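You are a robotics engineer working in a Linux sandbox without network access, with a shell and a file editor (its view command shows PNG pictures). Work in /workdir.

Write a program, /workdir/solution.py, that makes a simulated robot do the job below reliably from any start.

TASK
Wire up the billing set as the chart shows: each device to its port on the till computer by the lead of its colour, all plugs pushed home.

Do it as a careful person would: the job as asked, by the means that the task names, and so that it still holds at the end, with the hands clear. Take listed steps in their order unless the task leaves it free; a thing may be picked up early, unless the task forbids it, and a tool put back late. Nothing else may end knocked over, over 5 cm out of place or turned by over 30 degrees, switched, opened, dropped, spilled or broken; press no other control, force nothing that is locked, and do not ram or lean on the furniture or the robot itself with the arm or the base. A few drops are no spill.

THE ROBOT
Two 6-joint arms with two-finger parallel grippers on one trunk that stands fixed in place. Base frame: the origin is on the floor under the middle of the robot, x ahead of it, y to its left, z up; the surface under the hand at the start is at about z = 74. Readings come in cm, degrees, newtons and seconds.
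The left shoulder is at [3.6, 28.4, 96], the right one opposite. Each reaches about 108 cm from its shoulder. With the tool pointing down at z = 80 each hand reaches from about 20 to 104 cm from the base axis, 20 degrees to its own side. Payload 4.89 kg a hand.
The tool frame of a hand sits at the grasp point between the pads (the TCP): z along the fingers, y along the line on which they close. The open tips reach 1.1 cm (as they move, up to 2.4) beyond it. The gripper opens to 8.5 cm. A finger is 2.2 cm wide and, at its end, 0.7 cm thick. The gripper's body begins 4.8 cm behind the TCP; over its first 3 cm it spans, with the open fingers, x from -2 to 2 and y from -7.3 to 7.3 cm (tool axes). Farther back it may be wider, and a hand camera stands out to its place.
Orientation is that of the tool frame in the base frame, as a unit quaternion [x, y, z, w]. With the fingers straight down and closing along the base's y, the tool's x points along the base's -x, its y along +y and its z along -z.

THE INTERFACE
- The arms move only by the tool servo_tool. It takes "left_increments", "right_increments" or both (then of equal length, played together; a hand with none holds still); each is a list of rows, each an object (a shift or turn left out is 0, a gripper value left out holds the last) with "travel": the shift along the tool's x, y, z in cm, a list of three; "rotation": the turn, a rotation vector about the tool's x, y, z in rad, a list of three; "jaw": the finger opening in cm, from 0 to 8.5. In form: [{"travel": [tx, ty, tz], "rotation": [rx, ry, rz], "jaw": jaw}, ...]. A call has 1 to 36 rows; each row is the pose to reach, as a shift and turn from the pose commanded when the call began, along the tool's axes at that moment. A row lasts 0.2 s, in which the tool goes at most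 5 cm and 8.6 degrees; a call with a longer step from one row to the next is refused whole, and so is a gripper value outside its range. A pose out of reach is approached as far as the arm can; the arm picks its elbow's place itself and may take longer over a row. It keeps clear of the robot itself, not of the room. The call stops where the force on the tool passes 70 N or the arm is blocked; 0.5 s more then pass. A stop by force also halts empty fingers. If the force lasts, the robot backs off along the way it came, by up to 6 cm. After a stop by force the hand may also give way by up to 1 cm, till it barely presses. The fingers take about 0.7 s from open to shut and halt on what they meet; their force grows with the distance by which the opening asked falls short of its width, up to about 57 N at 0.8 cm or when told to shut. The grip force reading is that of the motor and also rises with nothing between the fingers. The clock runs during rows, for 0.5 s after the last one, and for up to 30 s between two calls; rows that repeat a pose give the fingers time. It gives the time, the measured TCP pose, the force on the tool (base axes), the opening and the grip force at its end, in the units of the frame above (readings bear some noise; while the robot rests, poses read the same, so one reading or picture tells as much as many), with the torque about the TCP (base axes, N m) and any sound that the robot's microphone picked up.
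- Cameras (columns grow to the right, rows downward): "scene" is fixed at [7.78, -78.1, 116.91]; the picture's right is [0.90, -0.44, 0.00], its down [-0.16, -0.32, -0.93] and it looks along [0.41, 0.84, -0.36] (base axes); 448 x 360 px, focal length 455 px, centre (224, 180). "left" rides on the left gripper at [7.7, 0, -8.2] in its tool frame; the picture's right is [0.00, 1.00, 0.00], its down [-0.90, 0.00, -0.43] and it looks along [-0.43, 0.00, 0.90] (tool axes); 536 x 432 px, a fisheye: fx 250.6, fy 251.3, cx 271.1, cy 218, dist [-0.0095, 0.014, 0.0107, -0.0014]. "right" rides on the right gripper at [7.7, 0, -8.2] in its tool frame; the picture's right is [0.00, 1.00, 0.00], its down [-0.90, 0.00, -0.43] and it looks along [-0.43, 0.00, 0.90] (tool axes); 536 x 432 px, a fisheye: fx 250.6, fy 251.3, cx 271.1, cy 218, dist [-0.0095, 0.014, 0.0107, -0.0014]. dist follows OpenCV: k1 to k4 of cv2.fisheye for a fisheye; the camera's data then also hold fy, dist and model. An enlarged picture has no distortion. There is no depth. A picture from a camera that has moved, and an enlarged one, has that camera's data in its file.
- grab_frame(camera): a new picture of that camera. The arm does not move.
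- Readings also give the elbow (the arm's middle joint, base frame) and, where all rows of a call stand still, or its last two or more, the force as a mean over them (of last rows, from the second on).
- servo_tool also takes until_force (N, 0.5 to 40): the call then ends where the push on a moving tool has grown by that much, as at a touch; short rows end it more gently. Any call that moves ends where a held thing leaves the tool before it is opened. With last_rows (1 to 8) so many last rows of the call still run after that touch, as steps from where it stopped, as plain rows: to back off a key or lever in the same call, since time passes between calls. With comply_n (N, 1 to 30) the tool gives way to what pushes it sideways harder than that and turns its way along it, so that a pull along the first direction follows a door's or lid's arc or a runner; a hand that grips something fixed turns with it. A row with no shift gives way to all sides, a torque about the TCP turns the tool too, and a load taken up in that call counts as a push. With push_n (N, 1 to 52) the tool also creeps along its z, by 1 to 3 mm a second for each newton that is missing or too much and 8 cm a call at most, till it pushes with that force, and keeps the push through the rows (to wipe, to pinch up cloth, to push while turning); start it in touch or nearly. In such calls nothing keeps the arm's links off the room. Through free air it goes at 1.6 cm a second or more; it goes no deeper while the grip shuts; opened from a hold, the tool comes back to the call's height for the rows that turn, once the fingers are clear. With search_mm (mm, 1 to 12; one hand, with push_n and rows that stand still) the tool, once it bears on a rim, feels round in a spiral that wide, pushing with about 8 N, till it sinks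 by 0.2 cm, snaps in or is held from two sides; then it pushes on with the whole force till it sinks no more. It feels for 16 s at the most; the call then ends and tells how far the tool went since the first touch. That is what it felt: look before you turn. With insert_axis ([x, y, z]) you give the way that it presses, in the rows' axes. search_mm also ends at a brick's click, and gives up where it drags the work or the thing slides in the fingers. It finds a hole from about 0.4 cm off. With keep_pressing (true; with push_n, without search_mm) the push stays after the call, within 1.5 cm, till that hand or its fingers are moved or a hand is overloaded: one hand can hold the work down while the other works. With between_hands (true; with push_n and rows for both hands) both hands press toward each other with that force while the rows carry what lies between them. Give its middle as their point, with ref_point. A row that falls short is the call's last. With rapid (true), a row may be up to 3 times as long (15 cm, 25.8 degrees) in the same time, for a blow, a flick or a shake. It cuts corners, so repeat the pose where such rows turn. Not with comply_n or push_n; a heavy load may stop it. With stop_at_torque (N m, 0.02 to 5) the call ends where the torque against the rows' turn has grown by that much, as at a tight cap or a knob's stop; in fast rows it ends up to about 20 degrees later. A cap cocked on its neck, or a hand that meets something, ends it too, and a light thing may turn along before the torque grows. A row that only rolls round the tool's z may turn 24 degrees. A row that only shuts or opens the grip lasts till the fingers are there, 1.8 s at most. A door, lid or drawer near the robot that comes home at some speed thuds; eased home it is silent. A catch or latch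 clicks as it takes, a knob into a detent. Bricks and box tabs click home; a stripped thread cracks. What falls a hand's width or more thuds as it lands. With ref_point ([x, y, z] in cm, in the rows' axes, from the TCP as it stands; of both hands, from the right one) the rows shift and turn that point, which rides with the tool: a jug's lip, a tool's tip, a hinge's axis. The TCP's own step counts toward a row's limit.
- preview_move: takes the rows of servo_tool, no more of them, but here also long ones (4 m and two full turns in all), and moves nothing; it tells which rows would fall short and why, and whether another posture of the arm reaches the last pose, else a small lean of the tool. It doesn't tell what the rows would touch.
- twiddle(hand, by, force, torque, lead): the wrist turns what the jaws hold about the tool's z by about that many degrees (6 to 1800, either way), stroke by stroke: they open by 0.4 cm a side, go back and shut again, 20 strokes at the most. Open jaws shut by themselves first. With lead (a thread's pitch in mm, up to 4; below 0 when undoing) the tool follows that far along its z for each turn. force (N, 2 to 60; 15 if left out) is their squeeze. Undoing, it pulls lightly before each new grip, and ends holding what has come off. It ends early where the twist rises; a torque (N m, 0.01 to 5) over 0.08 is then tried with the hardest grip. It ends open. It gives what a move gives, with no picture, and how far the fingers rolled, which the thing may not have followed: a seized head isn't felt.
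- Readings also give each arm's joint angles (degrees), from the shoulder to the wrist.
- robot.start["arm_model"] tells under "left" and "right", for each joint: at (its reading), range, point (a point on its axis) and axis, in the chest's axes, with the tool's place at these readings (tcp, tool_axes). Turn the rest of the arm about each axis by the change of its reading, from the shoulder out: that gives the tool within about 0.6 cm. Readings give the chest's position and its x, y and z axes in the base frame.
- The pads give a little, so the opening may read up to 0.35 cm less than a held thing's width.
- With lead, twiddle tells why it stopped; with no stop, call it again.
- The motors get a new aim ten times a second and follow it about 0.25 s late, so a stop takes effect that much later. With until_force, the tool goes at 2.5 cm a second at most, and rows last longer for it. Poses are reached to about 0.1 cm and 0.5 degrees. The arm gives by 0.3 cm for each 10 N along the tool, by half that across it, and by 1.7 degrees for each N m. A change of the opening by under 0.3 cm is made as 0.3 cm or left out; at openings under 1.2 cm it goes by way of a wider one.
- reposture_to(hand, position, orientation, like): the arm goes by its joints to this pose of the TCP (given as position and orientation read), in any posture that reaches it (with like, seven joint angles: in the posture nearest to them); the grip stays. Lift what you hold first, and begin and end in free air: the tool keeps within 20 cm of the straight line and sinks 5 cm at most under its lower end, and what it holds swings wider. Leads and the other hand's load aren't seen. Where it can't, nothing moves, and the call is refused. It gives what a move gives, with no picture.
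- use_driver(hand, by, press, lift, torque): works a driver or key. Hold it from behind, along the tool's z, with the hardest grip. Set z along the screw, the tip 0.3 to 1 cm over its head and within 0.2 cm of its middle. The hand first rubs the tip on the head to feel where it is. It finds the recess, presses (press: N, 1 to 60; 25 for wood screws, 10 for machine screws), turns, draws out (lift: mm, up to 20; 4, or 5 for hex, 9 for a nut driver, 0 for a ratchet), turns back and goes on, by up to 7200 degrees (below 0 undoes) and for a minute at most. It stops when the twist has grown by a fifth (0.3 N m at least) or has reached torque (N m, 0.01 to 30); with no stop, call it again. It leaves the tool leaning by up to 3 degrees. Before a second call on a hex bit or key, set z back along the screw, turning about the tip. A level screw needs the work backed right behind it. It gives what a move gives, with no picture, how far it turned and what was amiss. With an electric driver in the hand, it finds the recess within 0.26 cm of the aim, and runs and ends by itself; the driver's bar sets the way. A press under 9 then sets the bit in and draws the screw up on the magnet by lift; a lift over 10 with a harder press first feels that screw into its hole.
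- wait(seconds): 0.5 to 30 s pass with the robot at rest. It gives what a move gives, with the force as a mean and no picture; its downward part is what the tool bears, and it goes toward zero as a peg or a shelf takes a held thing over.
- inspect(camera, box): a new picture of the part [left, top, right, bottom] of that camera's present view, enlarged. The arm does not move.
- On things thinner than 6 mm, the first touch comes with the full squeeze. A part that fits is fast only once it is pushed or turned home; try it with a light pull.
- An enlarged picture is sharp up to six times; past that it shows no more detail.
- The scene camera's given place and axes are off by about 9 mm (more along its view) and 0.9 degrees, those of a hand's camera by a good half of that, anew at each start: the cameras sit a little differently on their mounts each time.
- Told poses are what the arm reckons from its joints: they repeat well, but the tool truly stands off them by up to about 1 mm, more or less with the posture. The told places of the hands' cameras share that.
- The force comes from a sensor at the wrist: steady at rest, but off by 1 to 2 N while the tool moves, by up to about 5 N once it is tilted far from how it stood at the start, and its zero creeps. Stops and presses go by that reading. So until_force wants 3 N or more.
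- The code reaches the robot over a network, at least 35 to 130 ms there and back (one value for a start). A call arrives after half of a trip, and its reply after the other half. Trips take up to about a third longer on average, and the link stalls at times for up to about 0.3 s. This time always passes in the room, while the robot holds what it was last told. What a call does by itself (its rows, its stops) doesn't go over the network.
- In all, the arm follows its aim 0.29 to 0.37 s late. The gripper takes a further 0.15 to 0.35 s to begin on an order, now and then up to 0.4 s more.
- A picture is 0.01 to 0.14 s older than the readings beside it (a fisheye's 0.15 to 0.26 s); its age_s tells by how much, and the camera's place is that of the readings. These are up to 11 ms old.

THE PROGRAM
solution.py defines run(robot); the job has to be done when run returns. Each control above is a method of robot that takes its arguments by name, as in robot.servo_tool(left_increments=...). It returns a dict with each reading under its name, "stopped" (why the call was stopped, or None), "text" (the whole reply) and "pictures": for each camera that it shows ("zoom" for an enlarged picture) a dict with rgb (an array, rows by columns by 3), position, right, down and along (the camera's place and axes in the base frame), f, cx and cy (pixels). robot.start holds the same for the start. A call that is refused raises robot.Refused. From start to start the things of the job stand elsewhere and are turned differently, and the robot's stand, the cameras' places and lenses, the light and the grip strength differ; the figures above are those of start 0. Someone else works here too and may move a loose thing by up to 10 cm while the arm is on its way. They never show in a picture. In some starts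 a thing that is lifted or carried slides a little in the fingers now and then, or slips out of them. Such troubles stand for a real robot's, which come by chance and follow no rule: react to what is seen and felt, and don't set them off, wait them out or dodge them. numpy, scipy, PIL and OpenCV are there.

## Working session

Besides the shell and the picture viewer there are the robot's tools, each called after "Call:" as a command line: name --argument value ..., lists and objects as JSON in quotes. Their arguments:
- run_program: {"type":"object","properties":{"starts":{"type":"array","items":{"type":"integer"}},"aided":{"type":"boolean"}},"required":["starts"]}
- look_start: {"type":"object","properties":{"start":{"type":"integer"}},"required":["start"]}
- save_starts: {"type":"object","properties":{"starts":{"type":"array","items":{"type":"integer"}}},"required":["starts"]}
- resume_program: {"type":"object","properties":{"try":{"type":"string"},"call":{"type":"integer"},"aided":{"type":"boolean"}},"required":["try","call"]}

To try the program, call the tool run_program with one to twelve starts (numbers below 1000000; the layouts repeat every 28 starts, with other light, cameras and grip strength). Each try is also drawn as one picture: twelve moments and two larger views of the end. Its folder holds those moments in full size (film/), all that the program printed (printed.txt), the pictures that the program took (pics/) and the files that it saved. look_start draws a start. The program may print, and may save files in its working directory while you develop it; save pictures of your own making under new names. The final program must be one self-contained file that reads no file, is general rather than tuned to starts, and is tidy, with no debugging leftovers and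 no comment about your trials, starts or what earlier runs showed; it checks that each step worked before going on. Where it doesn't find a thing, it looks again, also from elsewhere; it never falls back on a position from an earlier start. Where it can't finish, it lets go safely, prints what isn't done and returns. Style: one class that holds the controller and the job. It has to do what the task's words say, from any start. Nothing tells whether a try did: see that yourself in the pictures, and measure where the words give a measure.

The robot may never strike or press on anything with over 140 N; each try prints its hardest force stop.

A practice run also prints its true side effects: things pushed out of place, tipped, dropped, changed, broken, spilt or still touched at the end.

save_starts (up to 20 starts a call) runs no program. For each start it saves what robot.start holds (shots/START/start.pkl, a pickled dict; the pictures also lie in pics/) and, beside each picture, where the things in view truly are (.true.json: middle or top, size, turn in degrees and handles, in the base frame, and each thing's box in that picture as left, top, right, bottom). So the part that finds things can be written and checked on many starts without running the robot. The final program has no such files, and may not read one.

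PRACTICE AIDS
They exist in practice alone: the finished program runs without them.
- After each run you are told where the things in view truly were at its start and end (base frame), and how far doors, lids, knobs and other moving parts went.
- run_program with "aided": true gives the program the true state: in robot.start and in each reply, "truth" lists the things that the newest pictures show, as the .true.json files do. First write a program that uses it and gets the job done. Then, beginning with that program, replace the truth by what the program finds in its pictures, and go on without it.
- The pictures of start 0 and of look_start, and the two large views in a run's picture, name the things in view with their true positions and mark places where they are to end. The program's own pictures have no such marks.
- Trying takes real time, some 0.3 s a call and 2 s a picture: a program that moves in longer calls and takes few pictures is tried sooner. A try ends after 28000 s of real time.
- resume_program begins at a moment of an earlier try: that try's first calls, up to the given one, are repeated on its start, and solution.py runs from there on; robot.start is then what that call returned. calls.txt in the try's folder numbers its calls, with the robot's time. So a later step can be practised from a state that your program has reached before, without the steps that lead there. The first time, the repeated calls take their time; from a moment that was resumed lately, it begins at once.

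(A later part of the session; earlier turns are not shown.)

View /workdir/view/a.png

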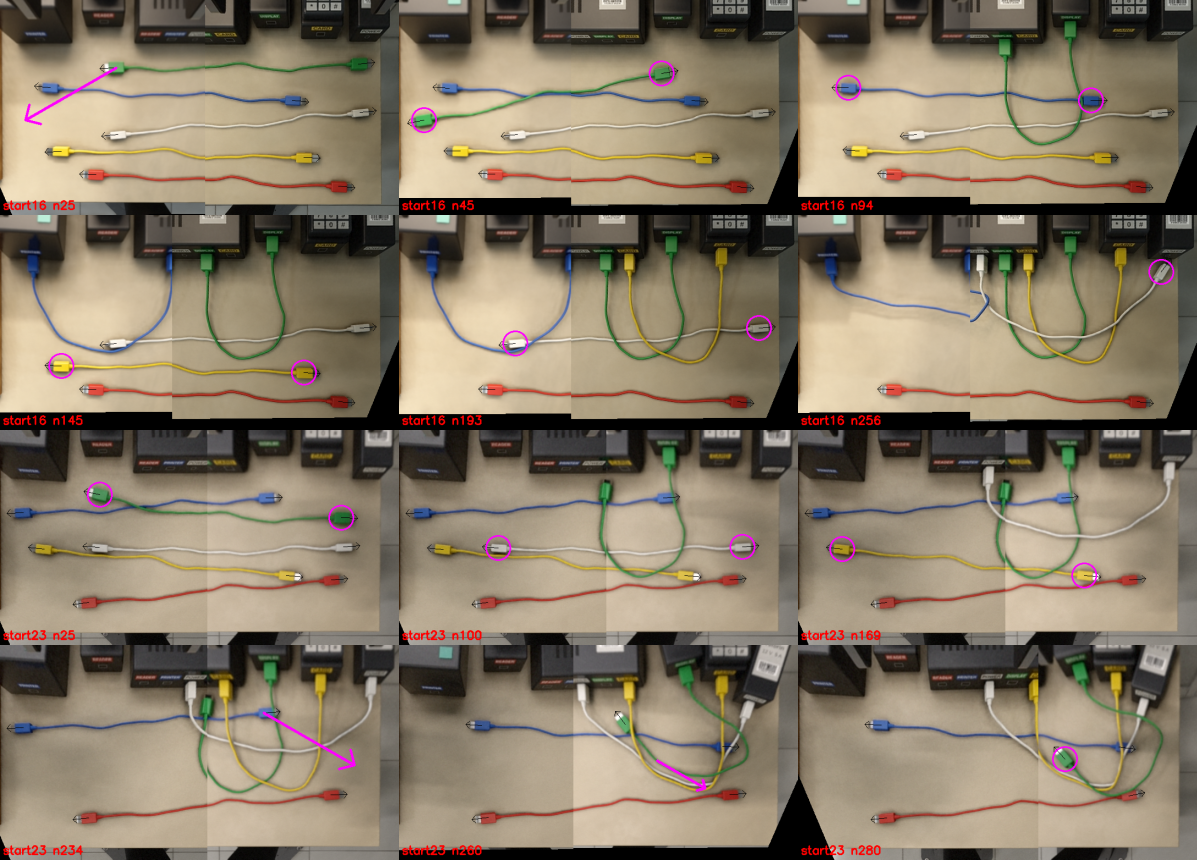

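```bash
cd /workdir && wc -l src/*.py && cat src/a_head.py src/b_table.py
```

```text
  273 src/a_head.py
  147 src/b_table.py
  133 src/b_ugrip.py
   71 src/b_vhold.py
  223 src/c_core.py
  484 src/d_job.py
   61 src/z_dev.py
 1392 total
"""Wire up the billing set: each device to its port on the till, by the lead of its colour.

Lengths are in cm and angles in degrees, in the base frame unless a name says otherwise.
A "place" is (x, y, yaw) on the table. A plug's yaw points along its tip, a socket's into it.
"""
import collections
import itertools

import cv2
import numpy as np
from scipy.optimize import least_squares
from scipy.sparse import coo_matrix
from scipy.sparse.csgraph import dijkstra
from scipy.spatial.transform import Rotation

HANDS = ("left", "right")
SIDE = {"left": 1, "right": -1}
OTHER = {"left": "right", "right": "left"}
UP = np.array([0.0, 0.0, 1.0])

# The billing set. Every socket sits under a label in the colour of its lead.
TABLE_Z, SOCKET_Z, LABEL_Z = 74.0, 76.2, 77.7
LABEL_SIZE = (3.35, 0.97)
PORTS = {"red": 8.0, "blue": 4.0, "white": 0.0, "green": -4.0, "yellow": -8.0}
COLOURS = tuple(PORTS)
ENDS = ("device", "till")
DEVICE = {"red": "reader", "blue": "printer", "white": "power supply", "green": "display",
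          "yellow": "card terminal"}
DEVICE_HAND = {"red": "left", "blue": "left", "white": "right", "green": "right", "yellow": "right"}
LABEL_CHROMA = {"red": (0.55, -0.05), "blue": (-0.2, 0.35), "white": (0.0, 0.0),
                "green": (-0.4, -0.35), "yellow": (0.15, -1.1)}
RIM = {"red": (1.4, 0.63), "blue": (1.4, 0.63), "white": (0.72, 0.72), "green": (1.6, 0.63),
       "yellow": (1.37, 0.965)}
# Housings as blocks of (setback from the face, depth, width, height).
BLOCKS = {"till": [(0, 12.6, 20.8, 5.4)], "blue": [(0, 12.5, 10.5, 10.7)],
          "red": [(0, 9.5, 7, 5.4), (2.5, 6, 7, 13.5)],
          "green": [(0, 9.5, 7, 5.4), (2.5, 5, 12, 18)],
          "yellow": [(0, 11.5, 6.8, 5.9)], "white": [(0, 12, 5.2, 4.8)]}

# The gripper fits before the reader's socket only if the printer's is this far from it.
PRINTER_SPACING = 12.8

# Plugs as (width, thickness, length of the metal tip).
PLUG = {"red": (1.7, 1.1, 0.9), "blue": (1.7, 1.1, 0.9), "white": (1.3, 1.3, 0.9),
        "green": (2.0, 1.2, 0.9), "yellow": (1.6, 1.4, 1.3)}
BODY, CABLE = 2.8, 0.4
LEAD_SPAN = 44.0
LYING_Z = TABLE_Z + 0.6
CELL = 0.1

# What hinders a grasp or snarls a lead is rated; at this rating the lead is moved first.
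TOO_AWKWARD = 8.0

# The gripper.
CAMERA_IN_TOOL = np.array([7.7, 0.0, -8.2])
FINGERTIP = 2.43
TILT = 9.0
GAPE = 1.1
CARRYING_Z = 85.0
ARM_BASE = {hand: np.array([6.0, SIDE[hand] * 42.0]) for hand in HANDS}


def heading(yaw):
    """The level unit vector that points at this yaw."""
    return np.array([np.cos(np.radians(yaw)), np.sin(np.radians(yaw)), 0.0])


def wrap(angle):
    return (angle + 180) % 360 - 180


def level_axes(yaw):
    """Columns ahead, left and up of something that stands level at this yaw."""
    return np.stack([heading(yaw), heading(yaw + 90), UP], axis=1)


def tool_axes(yaw, tilt):
    """Fingers down and leaning towards yaw by tilt, with the camera behind them."""
    lean = Rotation.from_euler("y", -tilt, degrees=True).as_matrix()
    return level_axes(yaw) @ lean @ np.diag([-1.0, 1.0, -1.0])


def located(place, z, local):
    """Points given as (ahead, left, up) of a place at height z."""
    return np.array([place[0], place[1], z]) + np.asarray(local, float) @ level_axes(place[2]).T


def beside(place, offset):
    """The place that lies this far to the left of another."""
    return np.array([*located(place, 0, [0, offset, 0])[:2], place[2]])


def viewpoint(target, distance, yaw, tilt, off_axis=24):
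    """The tool's pose that shows a point from this distance, clear of the fingers."""
    axes = tool_axes(yaw, tilt)
    eye = target - distance * tool_axes(yaw, tilt + off_axis)[:, 2]
    return eye - axes @ CAMERA_IN_TOOL, axes


def remounted(view, mount):
    """The view with its camera shifted by mount[:3] and turned by mount[3:], in tool axes."""
    tool = view["tool"][1]
    turn = Rotation.from_rotvec(tool @ mount[3:]).as_matrix()
    return {**view, "eye": view["told"][0] + tool @ mount[:3], "axes": view["told"][1] @ turn.T}


def project(view, points):
    local = (points - view["eye"]) @ view["axes"].T
    return view["centre"] + view["f"] * local[..., :2] / np.maximum(local[..., 2:], 1e-3)


def sample(image, pixels):
    """The image's values at a grid of pixel positions; NaN outside of it."""
    grid = pixels.reshape(-1, pixels.shape[-2], 2).astype(np.float32)
    values = cv2.remap(image, grid, None, cv2.INTER_LINEAR, borderValue=(np.nan,) * 4)
    return values.reshape(pixels.shape[:-1] + image.shape[2:])


def tint(rgb, colour):
    """How strongly each pixel shows this colour."""
    red, green, blue = np.moveaxis(rgb, -1, 0)
    if colour == "white":
        return rgb.min(axis=-1)
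    return {"red": red - (green + blue) / 2, "blue": blue - (red + green) / 2,
            "green": green - (red + blue) / 2, "yellow": (red + green) / 2 - blue}[colour]


def chroma(rgb):
    """Colour without brightness: the logarithms of red and blue over green."""
    level = np.log(rgb + 8)
    return level[..., [0, 2]] - level[..., [1]]


def label_maps(view, place, reach):
    """Try a label at each point of a grid round a place.

    Gives the points, how much brighter a label there is than its surround, and its chroma.
    """
    step = 0.1
    ahead, left = np.meshgrid(np.arange(-reach[0], reach[0], 0.2),
                              np.arange(-reach[1], reach[1], step), indexing="ij")
    points = located(place, LABEL_Z, np.stack([ahead, left, 0 * left], axis=-1))

    def band(*heights):
        return np.mean([sample(view["rgb"], project(view, points + UP * z)) for z in heights], 0)

    def patch(image, width, offset=0.0):
        count = int(width / step) | 1
        mean = cv2.filter2D(image, -1, np.full((1, count), 1 / count))
        return np.roll(mean, round(offset / step), axis=1)

    upper, lower = band(0.15, 0.33), band(-0.15, -0.33)
    middle = (upper + lower) / 2
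    inside = np.array([patch(middle, 1, offset) for offset in (-1.1, 0, 1.1)]
                      + [patch(upper, 3), patch(lower, 3)])
    around = np.array([patch(band(0.8), 3), patch(band(-0.8, -0.95), 3),
                       patch(middle, 0.3, 2), patch(middle, 0.3, -2)])
    contrast = np.log((inside.max(-1).min(0) + 15) / (around.max(-1).max(0) + 15))
    contrast[:, :22] = contrast[:, -22:] = np.nan
    return points, contrast, chroma(inside.mean(0))


def find_labels(view, place, reach, row, shades, turns=(0, -8, 8, -18, 18)):
    """The best score and place of a row {colour: offset} of labels near a place."""
    best = (-np.inf, place)
    for turn in turns:
        yaw = place[2] + turn
        points, contrast, shade = label_maps(view, (*place[:2], yaw), np.add(reach, (0, 2.2)))
        total = 0
        for colour, offset in row.items():
            miss = np.linalg.norm(shade - shades[colour], axis=-1)
            score = np.tanh(2 * contrast) * np.exp(-(miss / (0.2 + 0.4 * np.hypot(*shades[colour]))) ** 2)
            score = np.fmax(score, 0)
            give = np.ones((2 * round(abs(offset) / 3) + 1, 2 * round(abs(offset)) + 1), np.uint8)
            score = 0.8 * cv2.dilate(score, give) + 0.2 * score
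            total = total + np.roll(score, -round(offset / 0.1), axis=1)
        index = np.unravel_index(total.argmax(), total.shape)
        if total[index] > best[0]:
            best = (total[index], np.array([*points[index][:2], yaw]))
    return best


def find_edges(view, image, segments, span):
    """Look for the outline of a bright thing across the given segments (n, 2, 3).

    The segments run anticlockwise as the camera sees them. Gives for each a pixel on the
    outermost strong edge, the outward normal there, and the edge's steepness.
    """
    ends = project(view, segments)
    along = ends[:, 1] - ends[:, 0]
    normal = along[:, ::-1] * (-1, 1) / np.linalg.norm(along, axis=1, keepdims=True)
    line = ends[:, :1] + np.linspace(0, 1, 16)[:, None] * along[:, None]
    offsets = np.linspace(span, -span, 61)
    profile = sample(image, line[:, :, None] + offsets[:, None] * normal[:, None, None]).mean(1)
    slope = np.nan_to_num(np.gradient(profile, axis=1)) / (span / 30)
    found = np.zeros(len(slope))
    for k, rise in enumerate(slope):
        first = peak = np.argmax(rise >= 0.6 * rise.max())
        while peak + 1 < len(rise) and rise[peak + 1] >= 0.6 * rise.max():
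            peak += 1
        found[k] = np.average(offsets[first:peak + 1],
                              weights=np.maximum(rise[first:peak + 1] - 0.6 * rise.max(), 1e-6))
    return ends.mean(1) + found[:, None] * normal, normal, slope.max(1)


def edge_misses(view, segments, edges):
    """How far, in pixels, each segment lies from the edge that was found for it."""
    return ((project(view, segments.mean(1)) - edges[0]) * edges[1]).sum(1)


def label_outline(place):
    """Eight segments on a label's edge."""
    w, h = np.divide(LABEL_SIZE, 2)
    stops = np.linspace(0.2 - w, w - 0.2, 4)
    half = [((0, a, h), (0, b, h)) for a, b in zip(stops, stops[1:])]
    half = np.array(half + [((0, w, h - 0.15), (0, w, 0.15 - h))])
    return located(place, LABEL_Z, np.concatenate([half, -half]))


def label_edges(view, place, colour, slack):
    """The edges of a label that is expected within slack of a place."""
    span = slack * view["f"] / np.linalg.norm(located(place, LABEL_Z, [0, 0, 0]) - view["eye"])
    return find_edges(view, tint(view["rgb"], colour), label_outline(place), span)


def fit_labels(view, place, row):
    """Refine the place of a row of labels by their edges; gives it and the misfit in cm."""
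    scale = np.linalg.norm(located(place, LABEL_Z, [0, 0, 0]) - view["eye"]) / view["f"]

    def misses(trial):
        return np.concatenate([edge_misses(view, label_outline(beside(trial, row[colour])), found)
                               for colour, found in edges.items()]) * scale

    for slack in (0.35, 0.22):
        edges = {colour: label_edges(view, beside(place, offset), colour, slack)
                 for colour, offset in row.items()}
        fit = least_squares(misses, place, loss="soft_l1", f_scale=0.03)
        place = fit.x
    return place, np.median(abs(fit.fun))


def label_shade(view, place):
    """The mean chroma of the middle of the label at a place."""
    left, up = np.meshgrid(np.linspace(-0.9, 0.9, 31), (-0.33, -0.15, 0.15, 0.33))
    points = located(place, LABEL_Z, np.stack([0 * left, left, up], axis=-1))
    return chroma(sample(view["rgb"], project(view, points)).mean((0, 1)))


def fit_mount(views, places):
    """Fit a camera's mount and the till's place to views of the till's labels.

    Each view may also be a little off by itself. Gives the mount, the place and the misfit in cm.
    """
    sightings = [{} for _ in views]
    for (view, place, edges), colour in itertools.product(zip(views, places, sightings), COLOURS):
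        score, label = find_labels(view, beside(place, PORTS[colour]), (2.5, 1.5), {colour: 0},
                                   LABEL_CHROMA, turns=(0,))
        if score > 0.15:
            edges[colour] = label_edges(view, fit_labels(view, label, {colour: 0})[0], colour, 0.25)

    def misses(trial):
        errors, own = [], trial[9:].reshape(-1, 6)
        for view, edges, extra in zip(views, sightings, own):
            view = remounted(view, trial[:6] + extra)
            scale = np.linalg.norm(located(trial[6:9], LABEL_Z, [0, 0, 0]) - view["eye"]) / view["f"]
            errors += [edge_misses(view, label_outline(beside(trial[6:9], PORTS[colour])), found) * scale
                       for colour, found in edges.items()]
        return np.concatenate(errors + [trial[:6] * np.repeat((0.01, 1.0), 3),
                                        (own * np.repeat((0.4, 12), 3)).ravel()])

    start = np.r_[np.zeros(6), np.mean(places, axis=0), np.zeros(6 * len(views))]
    fit = least_squares(misses, start, loss="soft_l1", f_scale=0.03, x_scale="jac")
    return fit.x[:6], fit.x[6:9], np.median(abs(fit.fun)) + abs(fit.x[9:]).max() / 10


def table_grid(low, high):
    """Points at the height of a lying plug, a cell apart, between two corners."""
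    x, y = np.meshgrid(np.arange(low[0], high[0], CELL), np.arange(low[1], high[1], CELL), indexing="ij")
    return np.stack([x, y, np.full_like(x, LYING_Z)], axis=-1)


def bare_table(top):
    """What a picture of the table from above would show without the leads and devices."""
    bright, shade = top.sum(-1), chroma(top)
    usual = np.median(shade[bright >= np.median(bright)], axis=0)
    plain = (np.linalg.norm(shade - usual, axis=-1) < 0.25) & (bright > 0.25 * np.median(bright))
    plain = cv2.erode(plain.astype(np.float32), np.ones((3, 3), np.uint8))[..., None]
    spread = cv2.GaussianBlur(np.dstack([top * plain, plain]), (0, 0), 1 / CELL) + 1e-4
    filled = np.where(plain, top, spread[..., :3] / spread[..., 3:])
    return cv2.medianBlur(filled.astype(np.uint8), 45).astype(np.float32), spread[..., 3] > 0.03


def lead_masks(view, grid):
    """For each colour, how strongly a lead of that colour shows at each grid point (1 is sure)."""
    soft = cv2.GaussianBlur(view["rgb"], (0, 0), view["f"] / 700)
    top = np.nan_to_num(sample(soft, project(view, grid)))
    seen = top.any(-1)
    top[~seen] = np.median(top[seen], axis=0) if seen.any() else 0
    ground, near_table = bare_table(top)
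    red, green, blue = np.moveaxis(np.log((top + 8) / (ground + 8)), -1, 0)
    signs = {"red": [(red - green - 0.15) / 0.35, (red - blue - 0.1) / 0.35],
             "green": [(green - red - 0.12) / 0.3, (green - blue + 0.1) / 0.2],
             "blue": [(blue - red - 0.3) / 0.45, (blue - green - 0.15) / 0.3],
             "yellow": [(red - blue - 0.3) / 0.35, (green - blue - 0.25) / 0.35, (red - green + 0.2) / 0.08],
             "white": [(blue - 0.08) / 0.17, (blue - red - 0.03) / 0.09, (red + 0.12) / 0.12]}
    return {colour: np.maximum(np.min(tests, axis=0), 0) * (seen & near_table)
            for colour, tests in signs.items()}


def on_grid(mask, grid, points):
    """A mask's values at points of the table; 0 off the grid."""
    return np.nan_to_num(sample(mask, ((points[..., :2] - grid[0, 0, :2]) / CELL)[..., ::-1]))


def patch_points(ahead, left):
    return np.array(list(itertools.product(ahead, left, [0.0])))


def plug_scores(mask, grid, places, colour, eye):
    """How well a plug with its cable behind it fits the mask at each of the places."""
    width, thickness, _ = PLUG[colour]
    ahead, left = (np.stack([np.cos(yaw), np.sin(yaw)], axis=-1)
                   for yaw in (np.radians(places[:, 2]), np.radians(places[:, 2] + 90)))
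    slant = (places[:, :2] - eye[:2]) / (eye[2] - LYING_Z) * (thickness - 0.3)
    ahead = ahead * (BODY + abs((slant * ahead).sum(1, keepdims=True))) / 2
    left = left * (width + abs((slant * left).sum(1, keepdims=True))) / 2

    def cover(along, across):
        local = patch_points(along, across)
        points = places[:, None, :2] + local[:, :1] * ahead[:, None] + local[:, 1:2] * left[:, None]
        return on_grid(mask, grid, points).reshape(len(places), len(along), len(across))

    body = cover(np.linspace(-0.88, 0.88, 7), np.linspace(-0.78, 0.78, 4)).mean((1, 2))
    flanks = cover(np.linspace(-0.8, 0.8, 4), (-1.3, 1.3)).mean((1, 2))
    ends = cover((-1.18, 1.18), (-0.8, 0.8)).mean((1, 2))
    cable = cover((-1.4, -1.8, -2.2), (-0.25, 0, 0.25)).max(2).mean(1)
    beyond = cover((1.6, 2.0), (-0.2, 0, 0.2)).mean((1, 2))
    return body - 0.5 * flanks - 0.4 * ends + 0.3 * (cable - beyond)


def find_plugs(mask, grid, colour, eyes):
    """The places of the plugs that a colour's mask shows, the best first."""
    mask = cv2.GaussianBlur(np.minimum(mask, 1), (0, 0), 0.8)
    bulk = cv2.GaussianBlur(mask, (0, 0), 0.55 / CELL)
    peaks = grid[(bulk > 0.42) & (bulk == cv2.dilate(bulk, np.ones((15, 15), np.uint8)))]
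    found = []
    for peak in peaks[:25]:
        eye = min(eyes, key=lambda eye: np.linalg.norm(eye - peak))
        place = np.array([*peak[:2], 0.0])
        for shift, turns in ((0.9, np.arange(0, 360, 12)), (0.3, np.arange(-9, 10, 3)),
                             (0.1, np.arange(-3, 4))):
            shifts = np.linspace(-shift, shift, 7)
            places = place + np.array(list(itertools.product(shifts, shifts, turns)))
            scores = plug_scores(mask, grid, places, colour, eye)
            place = places[scores.argmax()]
        found.append((scores.max(), np.array([*place[:2], wrap(place[2])])))
    plugs = []
    for score, place in sorted(found, key=lambda plug: -plug[0]):
        if score > 0.7 and all(np.linalg.norm(place[:2] - other[:2]) > 1.6 for other in plugs):
            plugs.append(place)
    return plugs


def trace_cable(masks, grid, colour, start, end=None):
    """The course of a lead between two points: along its colour, else under other leads.

    Without an end, the lead is followed as far as it shows.
    """
    any_lead = np.minimum(np.max(list(masks.values()), axis=0), 1)
    own = np.minimum(masks[colour], 2)[::2, ::2]
    cost = 1 / (0.02 + own + 0.15 * any_lead[::2, ::2])
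    points = grid[::2, ::2].reshape(-1, 3)
    index = np.arange(cost.size).reshape(cost.shape)
    pairs = [(index[1:], index[:-1], 1), (index[:, 1:], index[:, :-1], 1),
             (index[1:, 1:], index[:-1, :-1], 1.41), (index[1:, :-1], index[:-1, 1:], 1.41)]
    a, b, length = (np.concatenate(part) for part in
                    zip(*[(a.ravel(), b.ravel(), np.full(a.size, length)) for a, b, length in pairs]))
    graph = coo_matrix((length * (cost.flat[a] + cost.flat[b]), (a, b)), shape=(cost.size,) * 2)

    def nearest(point):
        return np.linalg.norm(points[:, :2] - point[:2], axis=1).argmin()

    effort, before = dijkstra(graph, directed=False, indices=nearest(start), return_predecessors=True)
    course = [(effort * (effort < 700) * (own.ravel() > 1)).argmax() if end is None else nearest(end)]
    while before[course[-1]] >= 0:
        course.append(before[course[-1]])
    return points[course[::-1]]


def bearing(vector):
    return np.degrees(np.arctan2(vector[1], vector[0]))


def guess_plug(masks, grid, colour, start):
    """The likely place of a plug that doesn't show: at the far end of its cable; else None."""
    course = trace_cable(masks, grid, colour, start)
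    if len(course) < 40 or on_grid(masks[colour], grid, course).mean() < 0.6:
        return None
    return np.array([*course[-7, :2], bearing(course[-7] - course[-25])])


def covered_by(masks, grid, colour, course):
    """The other leads that lie on this one's course."""
    own = on_grid(masks[colour], grid, course)
    hidden = np.maximum(1 - own / (0.6 * np.median(own) + 1e-3), 0) * 2 * CELL
    others = [other for other in masks if other != colour]
    shown = np.array([on_grid(masks[other], grid, course) for other in others])
    return [other for k, other in enumerate(others)
            if hidden[(shown.argmax(0) == k) & (shown[k] > 0.6)].sum() > 0.2]


def align_front(mask, grid, place, colour, eye):
    """A plug's place, set lengthwise by its upper front edge as an eye behind it sees that."""
    width, thickness, _ = PLUG[colour]
    ahead = np.arange(0.3, 2.2, 0.05)
    rays = located(place, TABLE_Z + thickness, patch_points(ahead, np.linspace(-0.35, 0.35, 5) * width)) - eye
    shown = on_grid(mask, grid, eye + rays * (LYING_Z - eye[2]) / rays[:, 2:]).reshape(len(ahead), -1)
    profile = np.minimum(shown / max(np.median(shown[:8]), 0.5), 1).mean(1)
    drop = profile[:-4] - profile[4:]
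    return place + (ahead[drop.argmax() + 3] - BODY / 2) * heading(place[2])
```

```bash
cd /workdir && cat src/b_ugrip.py src/b_vhold.py
```

```text
def grasp_pose(place, height, tilt=TILT):
    """The tool's pose that takes what lies at a place, with the fingertips at this height."""
    axes = tool_axes(place[2], tilt)
    return located(place, TABLE_Z + height, [-0.2, 0, 0]) - FINGERTIP * axes[:, 2], axes


def raised(pose, height):
    return pose[0] + UP * height, pose[1]


def hand_axes(tool):
    """The axes (ahead, left, up) of a plug that was taken as it lay flat."""
    return tool @ tool_axes(0, TILT).T


def plugging_pose(socket, grip, gap):
    """The tool's pose that holds a plug's body this far in front of a socket.

    A grip is the plug's (ahead, left, up, pitch) from the TCP, in the hand's axes.
    """
    axes = tool_axes(socket[2], TILT - grip[3])
    return located(socket, SOCKET_Z, [-BODY / 2 - gap, 0, 0]) - hand_axes(axes) @ grip[:3], axes


def gripper_points(opening):
    """Points on the outside of the gripper and its camera, in tool axes."""
    rings = [(1.1, opening / 2 + 0.7, 0), (1.1, opening / 2 + 1.4, 3.0), (1.4, opening / 2 + 3.1, 3.8),
             (1.4, opening / 2 + 3.1, 5.8), (2.0, 6.5, 8.5), (3.8, 6.0, 11)]
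    points = [(a * x, b * y, FINGERTIP - back) for x, y, back in rings
              for a in (-1, 0, 1) for b in (-1, 1)]
    return np.array(points + list(itertools.product((6, 10), (-3, 0, 3), (-6.5,))))


def clearance(points, blocks):
    """The least level distance from the points to any block that reaches up to them."""
    least = 20.0
    for place, (setback, depth, width, height) in blocks:
        local = (points - located(place, TABLE_Z, [setback + depth / 2, 0, 0])) @ level_axes(place[2])
        outside = abs(local[local[:, 2] < height + 0.3, :2]) - (depth / 2, width / 2)
        if len(outside):
            least = min(least, outside.max(1).min())
    return least


def plug_block(colour, height=0.0):
    """A plug with its tip and the sleeve behind it, as a block about the plug's place."""
    width, thickness, tip = PLUG[colour]
    return -BODY / 2 - 0.8, BODY + 0.8 + tip, width, height + thickness


def finger_points(place, width):
    """Points of the table that the fingers cover as they close on something this wide."""
    across = np.outer((-1, 1), width / 2 + np.array([0.2, 0.9, 1.55])).ravel()
    return located(place, LYING_Z, patch_points((-1.4, -0.2, 1.0), across))


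def area_under(mask, grid, place, ahead, half_width):
    """The area (cm2) that a mask covers in a box about a place."""
    local = np.stack(np.meshgrid(np.arange(*ahead, CELL), np.arange(-half_width, half_width, CELL), 0.0), -1)
    return on_grid(mask, grid, located(place, 0, local[:, :, 0])).sum() * CELL ** 2


def crowding(others, grid, place, width):
    """The area of other leads where the fingers would close on a place."""
    return area_under(others, grid, place, (-1.4, 1.0), width / 2 + 1.3)


def other_leads(masks, colour):
    """Where a lead of any other colour shows."""
    return np.float32(np.max([mask for other, mask in masks.items() if other != colour], axis=0) > 0.8)


def loop_between(sockets):
    """About the course that a lead takes between two sockets."""
    middle, half = np.mean(sockets, axis=0), abs(sockets[0][1] - sockets[1][1]) / 2
    depth = 2 + 0.87 * np.sqrt(max(LEAD_SPAN ** 2 / 4 - half ** 2, 0))
    angles = np.linspace(0, np.pi, 30)
    across = np.sign(np.cos(angles)) * abs(np.cos(angles)) ** (2 / 3)
    return middle[:2] + np.stack([-depth * abs(np.sin(angles)) ** (2 / 3), (half + 1) * across], axis=-1)


def depth_in(loop, point):
    """How far inside a loop a point lies; below 0 outside of it."""
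    return cv2.pointPolygonTest(loop[:, :2].astype(np.float32), point[:2].tolist(), True)


def find_cable(mask, grid, place):
    """The place of the cable that runs by a place, in a list that is empty if there is none."""
    local = (grid[mask > 0.8] - located(place, LYING_Z, [0, 0, 0])) @ level_axes(place[2])
    local = local[(abs(local[:, 0]) < 1.5) & (abs(local[:, 1]) < 1.3)]
    if len(local) < 40:
        return []
    slope, left = np.polyfit(local[:, 0], local[:, 1], 1)
    return [beside(place, left) + (0, 0, bearing((1, slope)))]


def rim_points(colour, grow):
    """Points round a socket's rim, grown by so much, as (ahead, left, up)."""
    w, h = np.divide(RIM[colour], 2)
    if colour == "white":
        angles = np.linspace(0, 2 * np.pi, 24, endpoint=False)
        return (w + grow) * np.stack([0 * angles, np.cos(angles), np.sin(angles)], axis=-1)
    run = np.linspace(-0.8, 0.8, 6)
    half = np.array([(0, t * w, h + grow) for t in run] + [(0, w + grow, t * h) for t in run])
    return np.concatenate([half, -half])


def find_rim(view, place, colour, reach):
    """The score (up to 1) and place of the best thin, bright rim of a socket near a place."""
    for blur, span, count in ((0.03, reach, int(reach / 0.03) | 1), (0.015, 0.08, 17)):
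        light = np.log(softened(view, located(place, SOCKET_Z, [0, 0, 0]), blur).min(-1) + 10)
        steps = np.linspace(-span, span, count)
        shifts = patch_points(steps, steps)[:, None]
        inner, line, outer = (
            sample(light, project(view, located(place, SOCKET_Z, shifts + rim_points(colour, grow))))
            for grow in (-0.13, 0, 0.13))
        ridge = np.nan_to_num(line - np.maximum(inner, outer))
        scores = (np.tanh(ridge / 0.2) + 0.1 * np.tanh(ridge)).mean(1) / 1.1
        place = np.array([*located(place, 0, shifts[scores.argmax(), 0])[:2], place[2]])
    return scores.max(), place


def drawn_along(end, start, target, length):
    """Where a lead's end comes to lie when a point this far along the lead is drawn to a target."""
    if length < 1:
        return target
    for point in np.linspace(start[:2], target[:2], 6)[1:]:
        behind = end[:2] - point
        if np.linalg.norm(behind) > length:
            end = np.r_[point + behind * length / np.linalg.norm(behind), bearing(behind)]
    return end


def plug_shade(rgb, colour):
    """How strongly each pixel shows a plug's colour, with shadows partly evened out."""
    return np.maximum(tint(rgb, colour), 0) / np.sqrt(rgb.max(-1) + 10)


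def softened(view, point, blur):
    """The view's picture, blurred by so many cm at a point."""
    return cv2.GaussianBlur(view["rgb"], (0, 0), blur * view["f"] / np.linalg.norm(point - view["eye"]))


def held_points(view, grips, local):
    """Where points (m, 3) of a held plug are, for each of the grips (n, 4)."""
    position, tool = view["tool"]
    pitched = Rotation.from_euler("y", -grips[:, 3:], degrees=True).as_matrix()
    return position + (local @ pitched.transpose(0, 2, 1) + grips[:, None, :3]) @ hand_axes(tool).T


def edge_strips(colour):
    """Rows of points on either side of a plug's upper front, lower rear and upper rear edges."""
    a, w, t = BODY / 2, PLUG[colour][0] / 2, PLUG[colour][1] / 2
    middle = np.linspace(-0.7, 0.7, 6) * w
    corners = np.outer((-1, 1), np.linspace(0.45, w - 0.1, 3)).ravel()
    rows = [(a - 0.08, middle, t - 0.08), (a - 0.03, middle, t - 0.03),
            (0.08 - a, corners, 0.08 - t), (0.03 - a, corners, 0.03 - t),
            (0.15 - a, middle, t), (-a, middle, t - 0.15)]
    return np.array([(ahead, left, up) for ahead, lefts, up in rows for left in lefts])


def fit_grip(view, grip, colour):
    """See how high and how steeply a plug sits in the fingers, beginning with how it sat before."""
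    rgb = softened(view, view["tool"][0], 0.022)
    image = np.dstack([plug_shade(rgb, colour), np.log(rgb + 10).mean(-1), 4 * chroma(rgb)])
    steps = np.array(list(itertools.product([0], [0], np.arange(-1.0, 0.8, 0.025), np.arange(-24, 25, 1.5))))
    values = sample(image, project(view, held_points(view, grip + steps, edge_strips(colour))))
    sides = values.reshape(len(steps), 3, 2, -1, 4).mean(3)
    change = np.nan_to_num(sides[:, :, 0] - sides[:, :, 1])
    front = np.maximum(change[:, 0, 0], 0)
    rear = np.log1p(np.linalg.norm(change[:, 1:, 1:], axis=-1) / 0.2) @ (1, 0.5)
    scores = 3 * front / (front.max() + 1e-6) + rear - abs(steps) @ (0, 0, 0.5, 0.04)
    return grip + steps[scores.argmax()]


def plug_outline(colour, grow):
    """Points by the front, side and rear edges of a plug that is seen from behind and above."""
    w, t = PLUG[colour][0] / 2 - 0.015, PLUG[colour][1] / 2 - 0.12
    a, corner = BODY / 2 - 0.12, 0.065 + grow / np.sqrt(2)
    left = np.array([(a + corner, w / 2 - 0.075, t + corner), (-a, w + grow, 0.025),
                     (-a - corner, w / 2 + 0.16, -t - corner)])
    return np.concatenate([left, left * (1, -1, 1)])


def plug_gap(view, socket, colour):
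    """The score (up to 1) of the best plug in a socket, and how far its body stands off the face."""
    steps = np.array(list(itertools.product(np.arange(-0.2, PLUG[colour][2] + 0.2, 0.05),
                                            np.linspace(-0.2, 0.2, 5), np.linspace(-0.08, 0.08, 5),
                                            np.linspace(-0.08, 0.08, 5))))
    gap, left, rise, skew = steps.T[:, :, None]

    def shown(local):
        back = BODY / 2 - local[:, 0]
        points = np.stack([-gap - back, local[:, 1] + left + skew * back, local[:, 2] + rise * back], axis=-1)
        return sample(image, project(view, located(socket, SOCKET_Z, points)))

    image = plug_shade(softened(view, located(socket, SOCKET_Z, [-BODY / 2, 0, 0]), 0.03), colour)
    level = np.percentile(np.nan_to_num(shown(np.zeros((1, 3)))), 70)
    image = np.minimum(image / max(level, 2), 1) ** 2
    scores = np.nan_to_num(shown(plug_outline(colour, -0.07)) - shown(plug_outline(colour, 0.07))).mean(1)
    scores -= abs(steps) @ (0, 0.1, 0.6, 0.3)
    return scores.max(), steps[scores.argmax(), 0]
```

```bash
cd /workdir && cat src/c_core.py
```

```text
class Wiring:
    """Drives the two hands and their cameras, and does the job with them."""

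    def __init__(self, robot):
        self.robot = robot
        self.reading = robot.start
        self.aim = {hand: self.pose(hand) for hand in HANDS}
        self.lens = {hand: (robot.start["pictures"][hand], self.pose(hand)) for hand in HANDS}
        self.mount = {hand: np.zeros(6) for hand in HANDS}
        self.shades = {hand: dict(LABEL_CHROMA) for hand in HANDS}
        self.counter = np.zeros(3)
        self.places = {}
        self.grid, self.others, self.plugs, self.courses, self.covers = None, {}, {}, {}, {}
        self.grips = {}
        self.filled = {}
        self.missed = []
        self.setbacks = collections.Counter()

    # ----- moving -----

    def pose(self, hand):
        return (np.array(self.reading[f"{hand}_position"], float),
                Rotation.from_quat(self.reading[f"{hand}_orientation"]).as_matrix())

    def force(self, hand):
        return np.array(self.reading[f"{hand}_contact_force"], float)

    def width(self, hand):
        return self.reading[f"{hand}_width"]

    def offset(self, hand, pose):
        """The shift and turn from the commanded pose to another, in tool axes."""
        position, axes = self.aim[hand]
        return (pose[0] - position) @ axes, Rotation.from_matrix(axes.T @ pose[1]).as_rotvec()

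    def move(self, goals, jaws=None, step=4.0, hold=1, touching=False, **options):
        """Take the hands straight to their poses, together; tells whether they got there."""
        offsets = {hand: self.offset(hand, pose) for hand, pose in goals.items()}
        count = max(max(np.linalg.norm(shift) / step, np.degrees(np.linalg.norm(turn)) / 7.5)
                    for shift, turn in offsets.values())
        count = int(np.clip(np.ceil(count), 1, 36 - hold))
        parts = [k / count for k in range(1, count + 1)] + [1] * hold
        for hand, (shift, turn) in offsets.items():
            jaw = {"jaw": jaws[hand]} if jaws and hand in jaws else {}
            options[f"{hand}_increments"] = [
                {"travel": (shift * part).tolist(), "rotation": (turn * part).tolist(), **jaw}
                for part in parts]
        self.reading = self.robot.servo_tool(**options)
        stopped = self.reading["stopped"] or ""
        arrived = not stopped
        for hand, goal in goals.items():
            self.aim[hand] = goal
            shift, turn = self.offset(hand, self.pose(hand))
            astray = np.linalg.norm(shift) > 0.4 or np.linalg.norm(turn) > 0.04
            if stopped or (astray and not touching):
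                self.aim[hand], arrived = self.pose(hand), False
            elif not touching:
                self.aim[hand] = (goal[0] + goal[1] @ shift / 3,
                                  goal[1] @ Rotation.from_rotvec(turn / 3).as_matrix())
        for hand in list(self.grips):
            if self.width(hand) < 0.9 or f"({hand} hand): the held thing left" in stopped:
                del self.grips[hand]
        return arrived

    def convey(self, goals, **options):
        """Move hands that hold plugs; if one loses its plug, the move is taken up again."""
        held = len(self.grips)
        arrived = self.move(goals, step=2.5, hold=0, **options)
        return self.convey(goals, **options) if len(self.grips) < held else arrived

    def reaches(self, hand, *poses):
        """Whether the hand could go through these poses from where it is."""
        rows = [{"travel": shift.tolist(), "rotation": turn.tolist()}
                for shift, turn in (self.offset(hand, pose) for pose in poses)]
        reply = self.robot.preview_move(**{f"{hand}_increments": rows})
        return "every row is in reach" in reply["text"]

    def parked(self, hand):
        return np.array([38.0, self.counter[1] + SIDE[hand] * 34, 102.0]), tool_axes(0, 0)

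    def at_height(self, hand, z):
        position, axes = self.aim[hand]
        return np.r_[position[:2], z], axes

    # ----- finding the till and the devices -----

    def look(self, hand, target, angle):
        """An enlarged picture that reaches this angle to each side of a point."""
        lens, (then_position, then_axes) = self.lens[hand]
        position, axes = self.pose(hand)
        seen = then_position + then_axes @ ((target - position) @ axes) - lens["position"]
        right, down, along = np.array([lens["right"], lens["down"], lens["along"]]) @ seen
        across = max(np.hypot(right, down), 1e-6)
        pixel = np.array([right, down]) / across * np.arctan2(across, along) * lens["f"]
        size = np.array(lens["rgb"].shape[1::-1])
        half = min(int(lens["f"] * np.radians(angle)), size.min() // 2)
        pixel = np.clip(pixel + (lens["cx"], lens["cy"]), half, size - half).astype(int)
        box = [*(pixel - half).tolist(), *(pixel + half).tolist()]
        zoom = self.robot.inspect(camera=hand, box=box)["pictures"]["zoom"]
        view = {"rgb": zoom["rgb"].astype(np.float32), "f": zoom["f"], "tool": (position, axes),
                "centre": np.array([zoom["cx"], zoom["cy"]]),
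                "told": (np.array(zoom["position"]),
                         np.array([zoom["right"], zoom["down"], zoom["along"]]))}
        return remounted(view, self.mount[hand])

    def find_counter(self):
        """Find the till's row of labels roughly, from one place after another."""
        for x, y in ((40, 0), (36, 16), (36, -16), (50, 0), (32, 0)):
            self.move({hand: (np.array([x, y + SIDE[hand] * 14, 99.0]), tool_axes(0, 28))
                       for hand in HANDS}, hold=2)
            views = [self.look(hand, np.array([x + 17, y + SIDE[hand] * 9, LABEL_Z]), 35)
                     for hand in HANDS]
            score, place = max((find_labels(view, (x + 17, y, 0), (12, 26), PORTS, LABEL_CHROMA)
                                for view in views), key=lambda found: found[0])
            if score > 2:
                self.places["till"], self.counter = place, place * (1, 1, 0)
                return
        raise RuntimeError("the till was not found")

    def calibrate(self, hand):
        """Work out how this hand's camera sits on its mount, from four views of the till."""
        side = SIDE[hand]
        for distance in (23, 25, 21):
            self.mount[hand] = np.zeros(6)
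            target = located(self.places["till"], LABEL_Z, [0, 0, 0])
            views, places = [], []
            for yaw, tilt in ((0, 12), (side * 28, 25), (0, 40), (-side * 38, 25)):
                self.move({hand: viewpoint(target, distance, yaw, tilt),
                           OTHER[hand]: self.parked(OTHER[hand])}, hold=2)
                view = self.look(hand, target, 29)
                score, place = find_labels(view, self.places["till"], (4, 14), PORTS, LABEL_CHROMA)
                if score > 1.5:
                    views.append(view)
                    places.append(place)
            if len(views) >= 3:
                mount, place, misfit = fit_mount(views, places)
                self.note("mount", hand, mount, place, misfit)
                if misfit < 0.08:
                    self.mount[hand], self.places["till"], self.counter = mount, place, place * (1, 1, 0)
                    views = [remounted(view, mount) for view in views]
                    self.shades[hand] = {
                        colour: np.nanmedian([label_shade(view, beside(place, offset)) for view in views], 0)
                        for colour, offset in PORTS.items()}
                    return
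            self.find_counter()
        raise RuntimeError(f"the {hand} camera could not be calibrated")

    def seek(self, hand, view, name):
        """Note where the till, or the device of a colour, stands; tells whether the view shows it."""
        if name == "till":
            row, around, reach = PORTS, self.counter, (12, 20)
        else:
            row, around, reach = {name: 0}, beside(self.counter, SIDE[DEVICE_HAND[name]] * 26), (12, 15)
        score, place = find_labels(view, around, reach, row, self.shades[hand])
        place, misfit = fit_labels(view, place, row)
        found = score > 0.4 * len(row) and misfit < (0.16 if name == "till" else 0.08)
        if not found or name not in self.places or abs(place - self.places[name]) @ (1, 1, .2) > 0.9: self.note("seek", name, found, score, place, misfit, self.places.get(name))  # dev
        if found and (name != "till" or (abs(place - self.places[name]) > (0.8, 0.6, 3)).any()):
            self.places[name] = place
        return found

    def find_set(self):
        """Find the till and the devices anew, looking from elsewhere for those that don't show."""
        missing = ["till", *COLOURS]
        for offset, tilt in ((22, 22), (16, 14), (28, 14), (34, 28)):
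            targets = {hand: located(self.counter, LABEL_Z, [0, SIDE[hand] * offset, 0]) for hand in HANDS}
            self.move({hand: viewpoint(target, 27, 0, tilt) for hand, target in targets.items()},
                      dict.fromkeys(HANDS, 8.5), hold=2)
            if "till" in missing:
                if self.seek("left", self.look("left", located(self.counter, LABEL_Z, [0, 0, 0]), 23), "till"):
                    missing.remove("till")
            for hand, target in targets.items():
                wanted = [name for name in missing if DEVICE_HAND.get(name) == hand]
                view = self.look(hand, target, 30) if wanted else None
                missing = [name for name in missing if not (name in wanted and self.seek(hand, view, name))]
            if not missing:
                return

    def find_again(self, hand, colour, end):
        """Look for a socket that isn't where it was, with the plug still in hand."""
        name = "till" if end == "till" else colour
        self.convey({hand: self.at_height(hand, 88)}, until_force=10)
        for yaw in (0, 20, -20):
            target = located(self.socket(colour, end), LABEL_Z, [0, 0, 0])
            self.move({hand: viewpoint(target, 29, yaw, 22, 20)}, step=2.5, hold=2)
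            if self.seek(hand, self.look(hand, target, 30), name):
                return True
        return False

    def socket(self, colour, end):
        return beside(self.places["till"], PORTS[colour]) if end == "till" else self.places[colour]

    def seat_of(self, colour, end, gap=0.0):
        """The place of a plug that sticks in its socket, this far from home."""
        socket = self.socket(colour, end)
        return socket - (BODY / 2 + gap) * heading(socket[2])

    def set_socket(self, colour, end, place):
        if end == "till":
            self.places["till"] = beside(place, -PORTS[colour])
        else:
            self.places[colour] = place

    def open_ends(self, colour):
        return [end for end in ENDS if (colour, end) not in self.filled]

    def blocks(self):
        """The housings, the plugs in them, and the edge of the next work place on the left."""
        return ([(place, block) for name, place in self.places.items() for block in BLOCKS[name]]
                + [(self.seat_of(*key), plug_block(key[0], 1.6)) for key in self.filled]
                + [(beside(self.counter, 45), (-35, 50, 18, 14))])

    def printer_excess(self):
        """How far the printer would have to move aside to leave room before the reader."""
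        if "blue" not in self.places or "red" not in self.places or ("red", "device") in self.filled:
            return 0.0
        across = (self.places["blue"] - self.places["red"])[:2] @ heading(self.places["red"][2] + 90)[:2]
        return PRINTER_SPACING - across if across > 0 else 0.0

    def note(self, *words):  # dev
        pass  # dev
```

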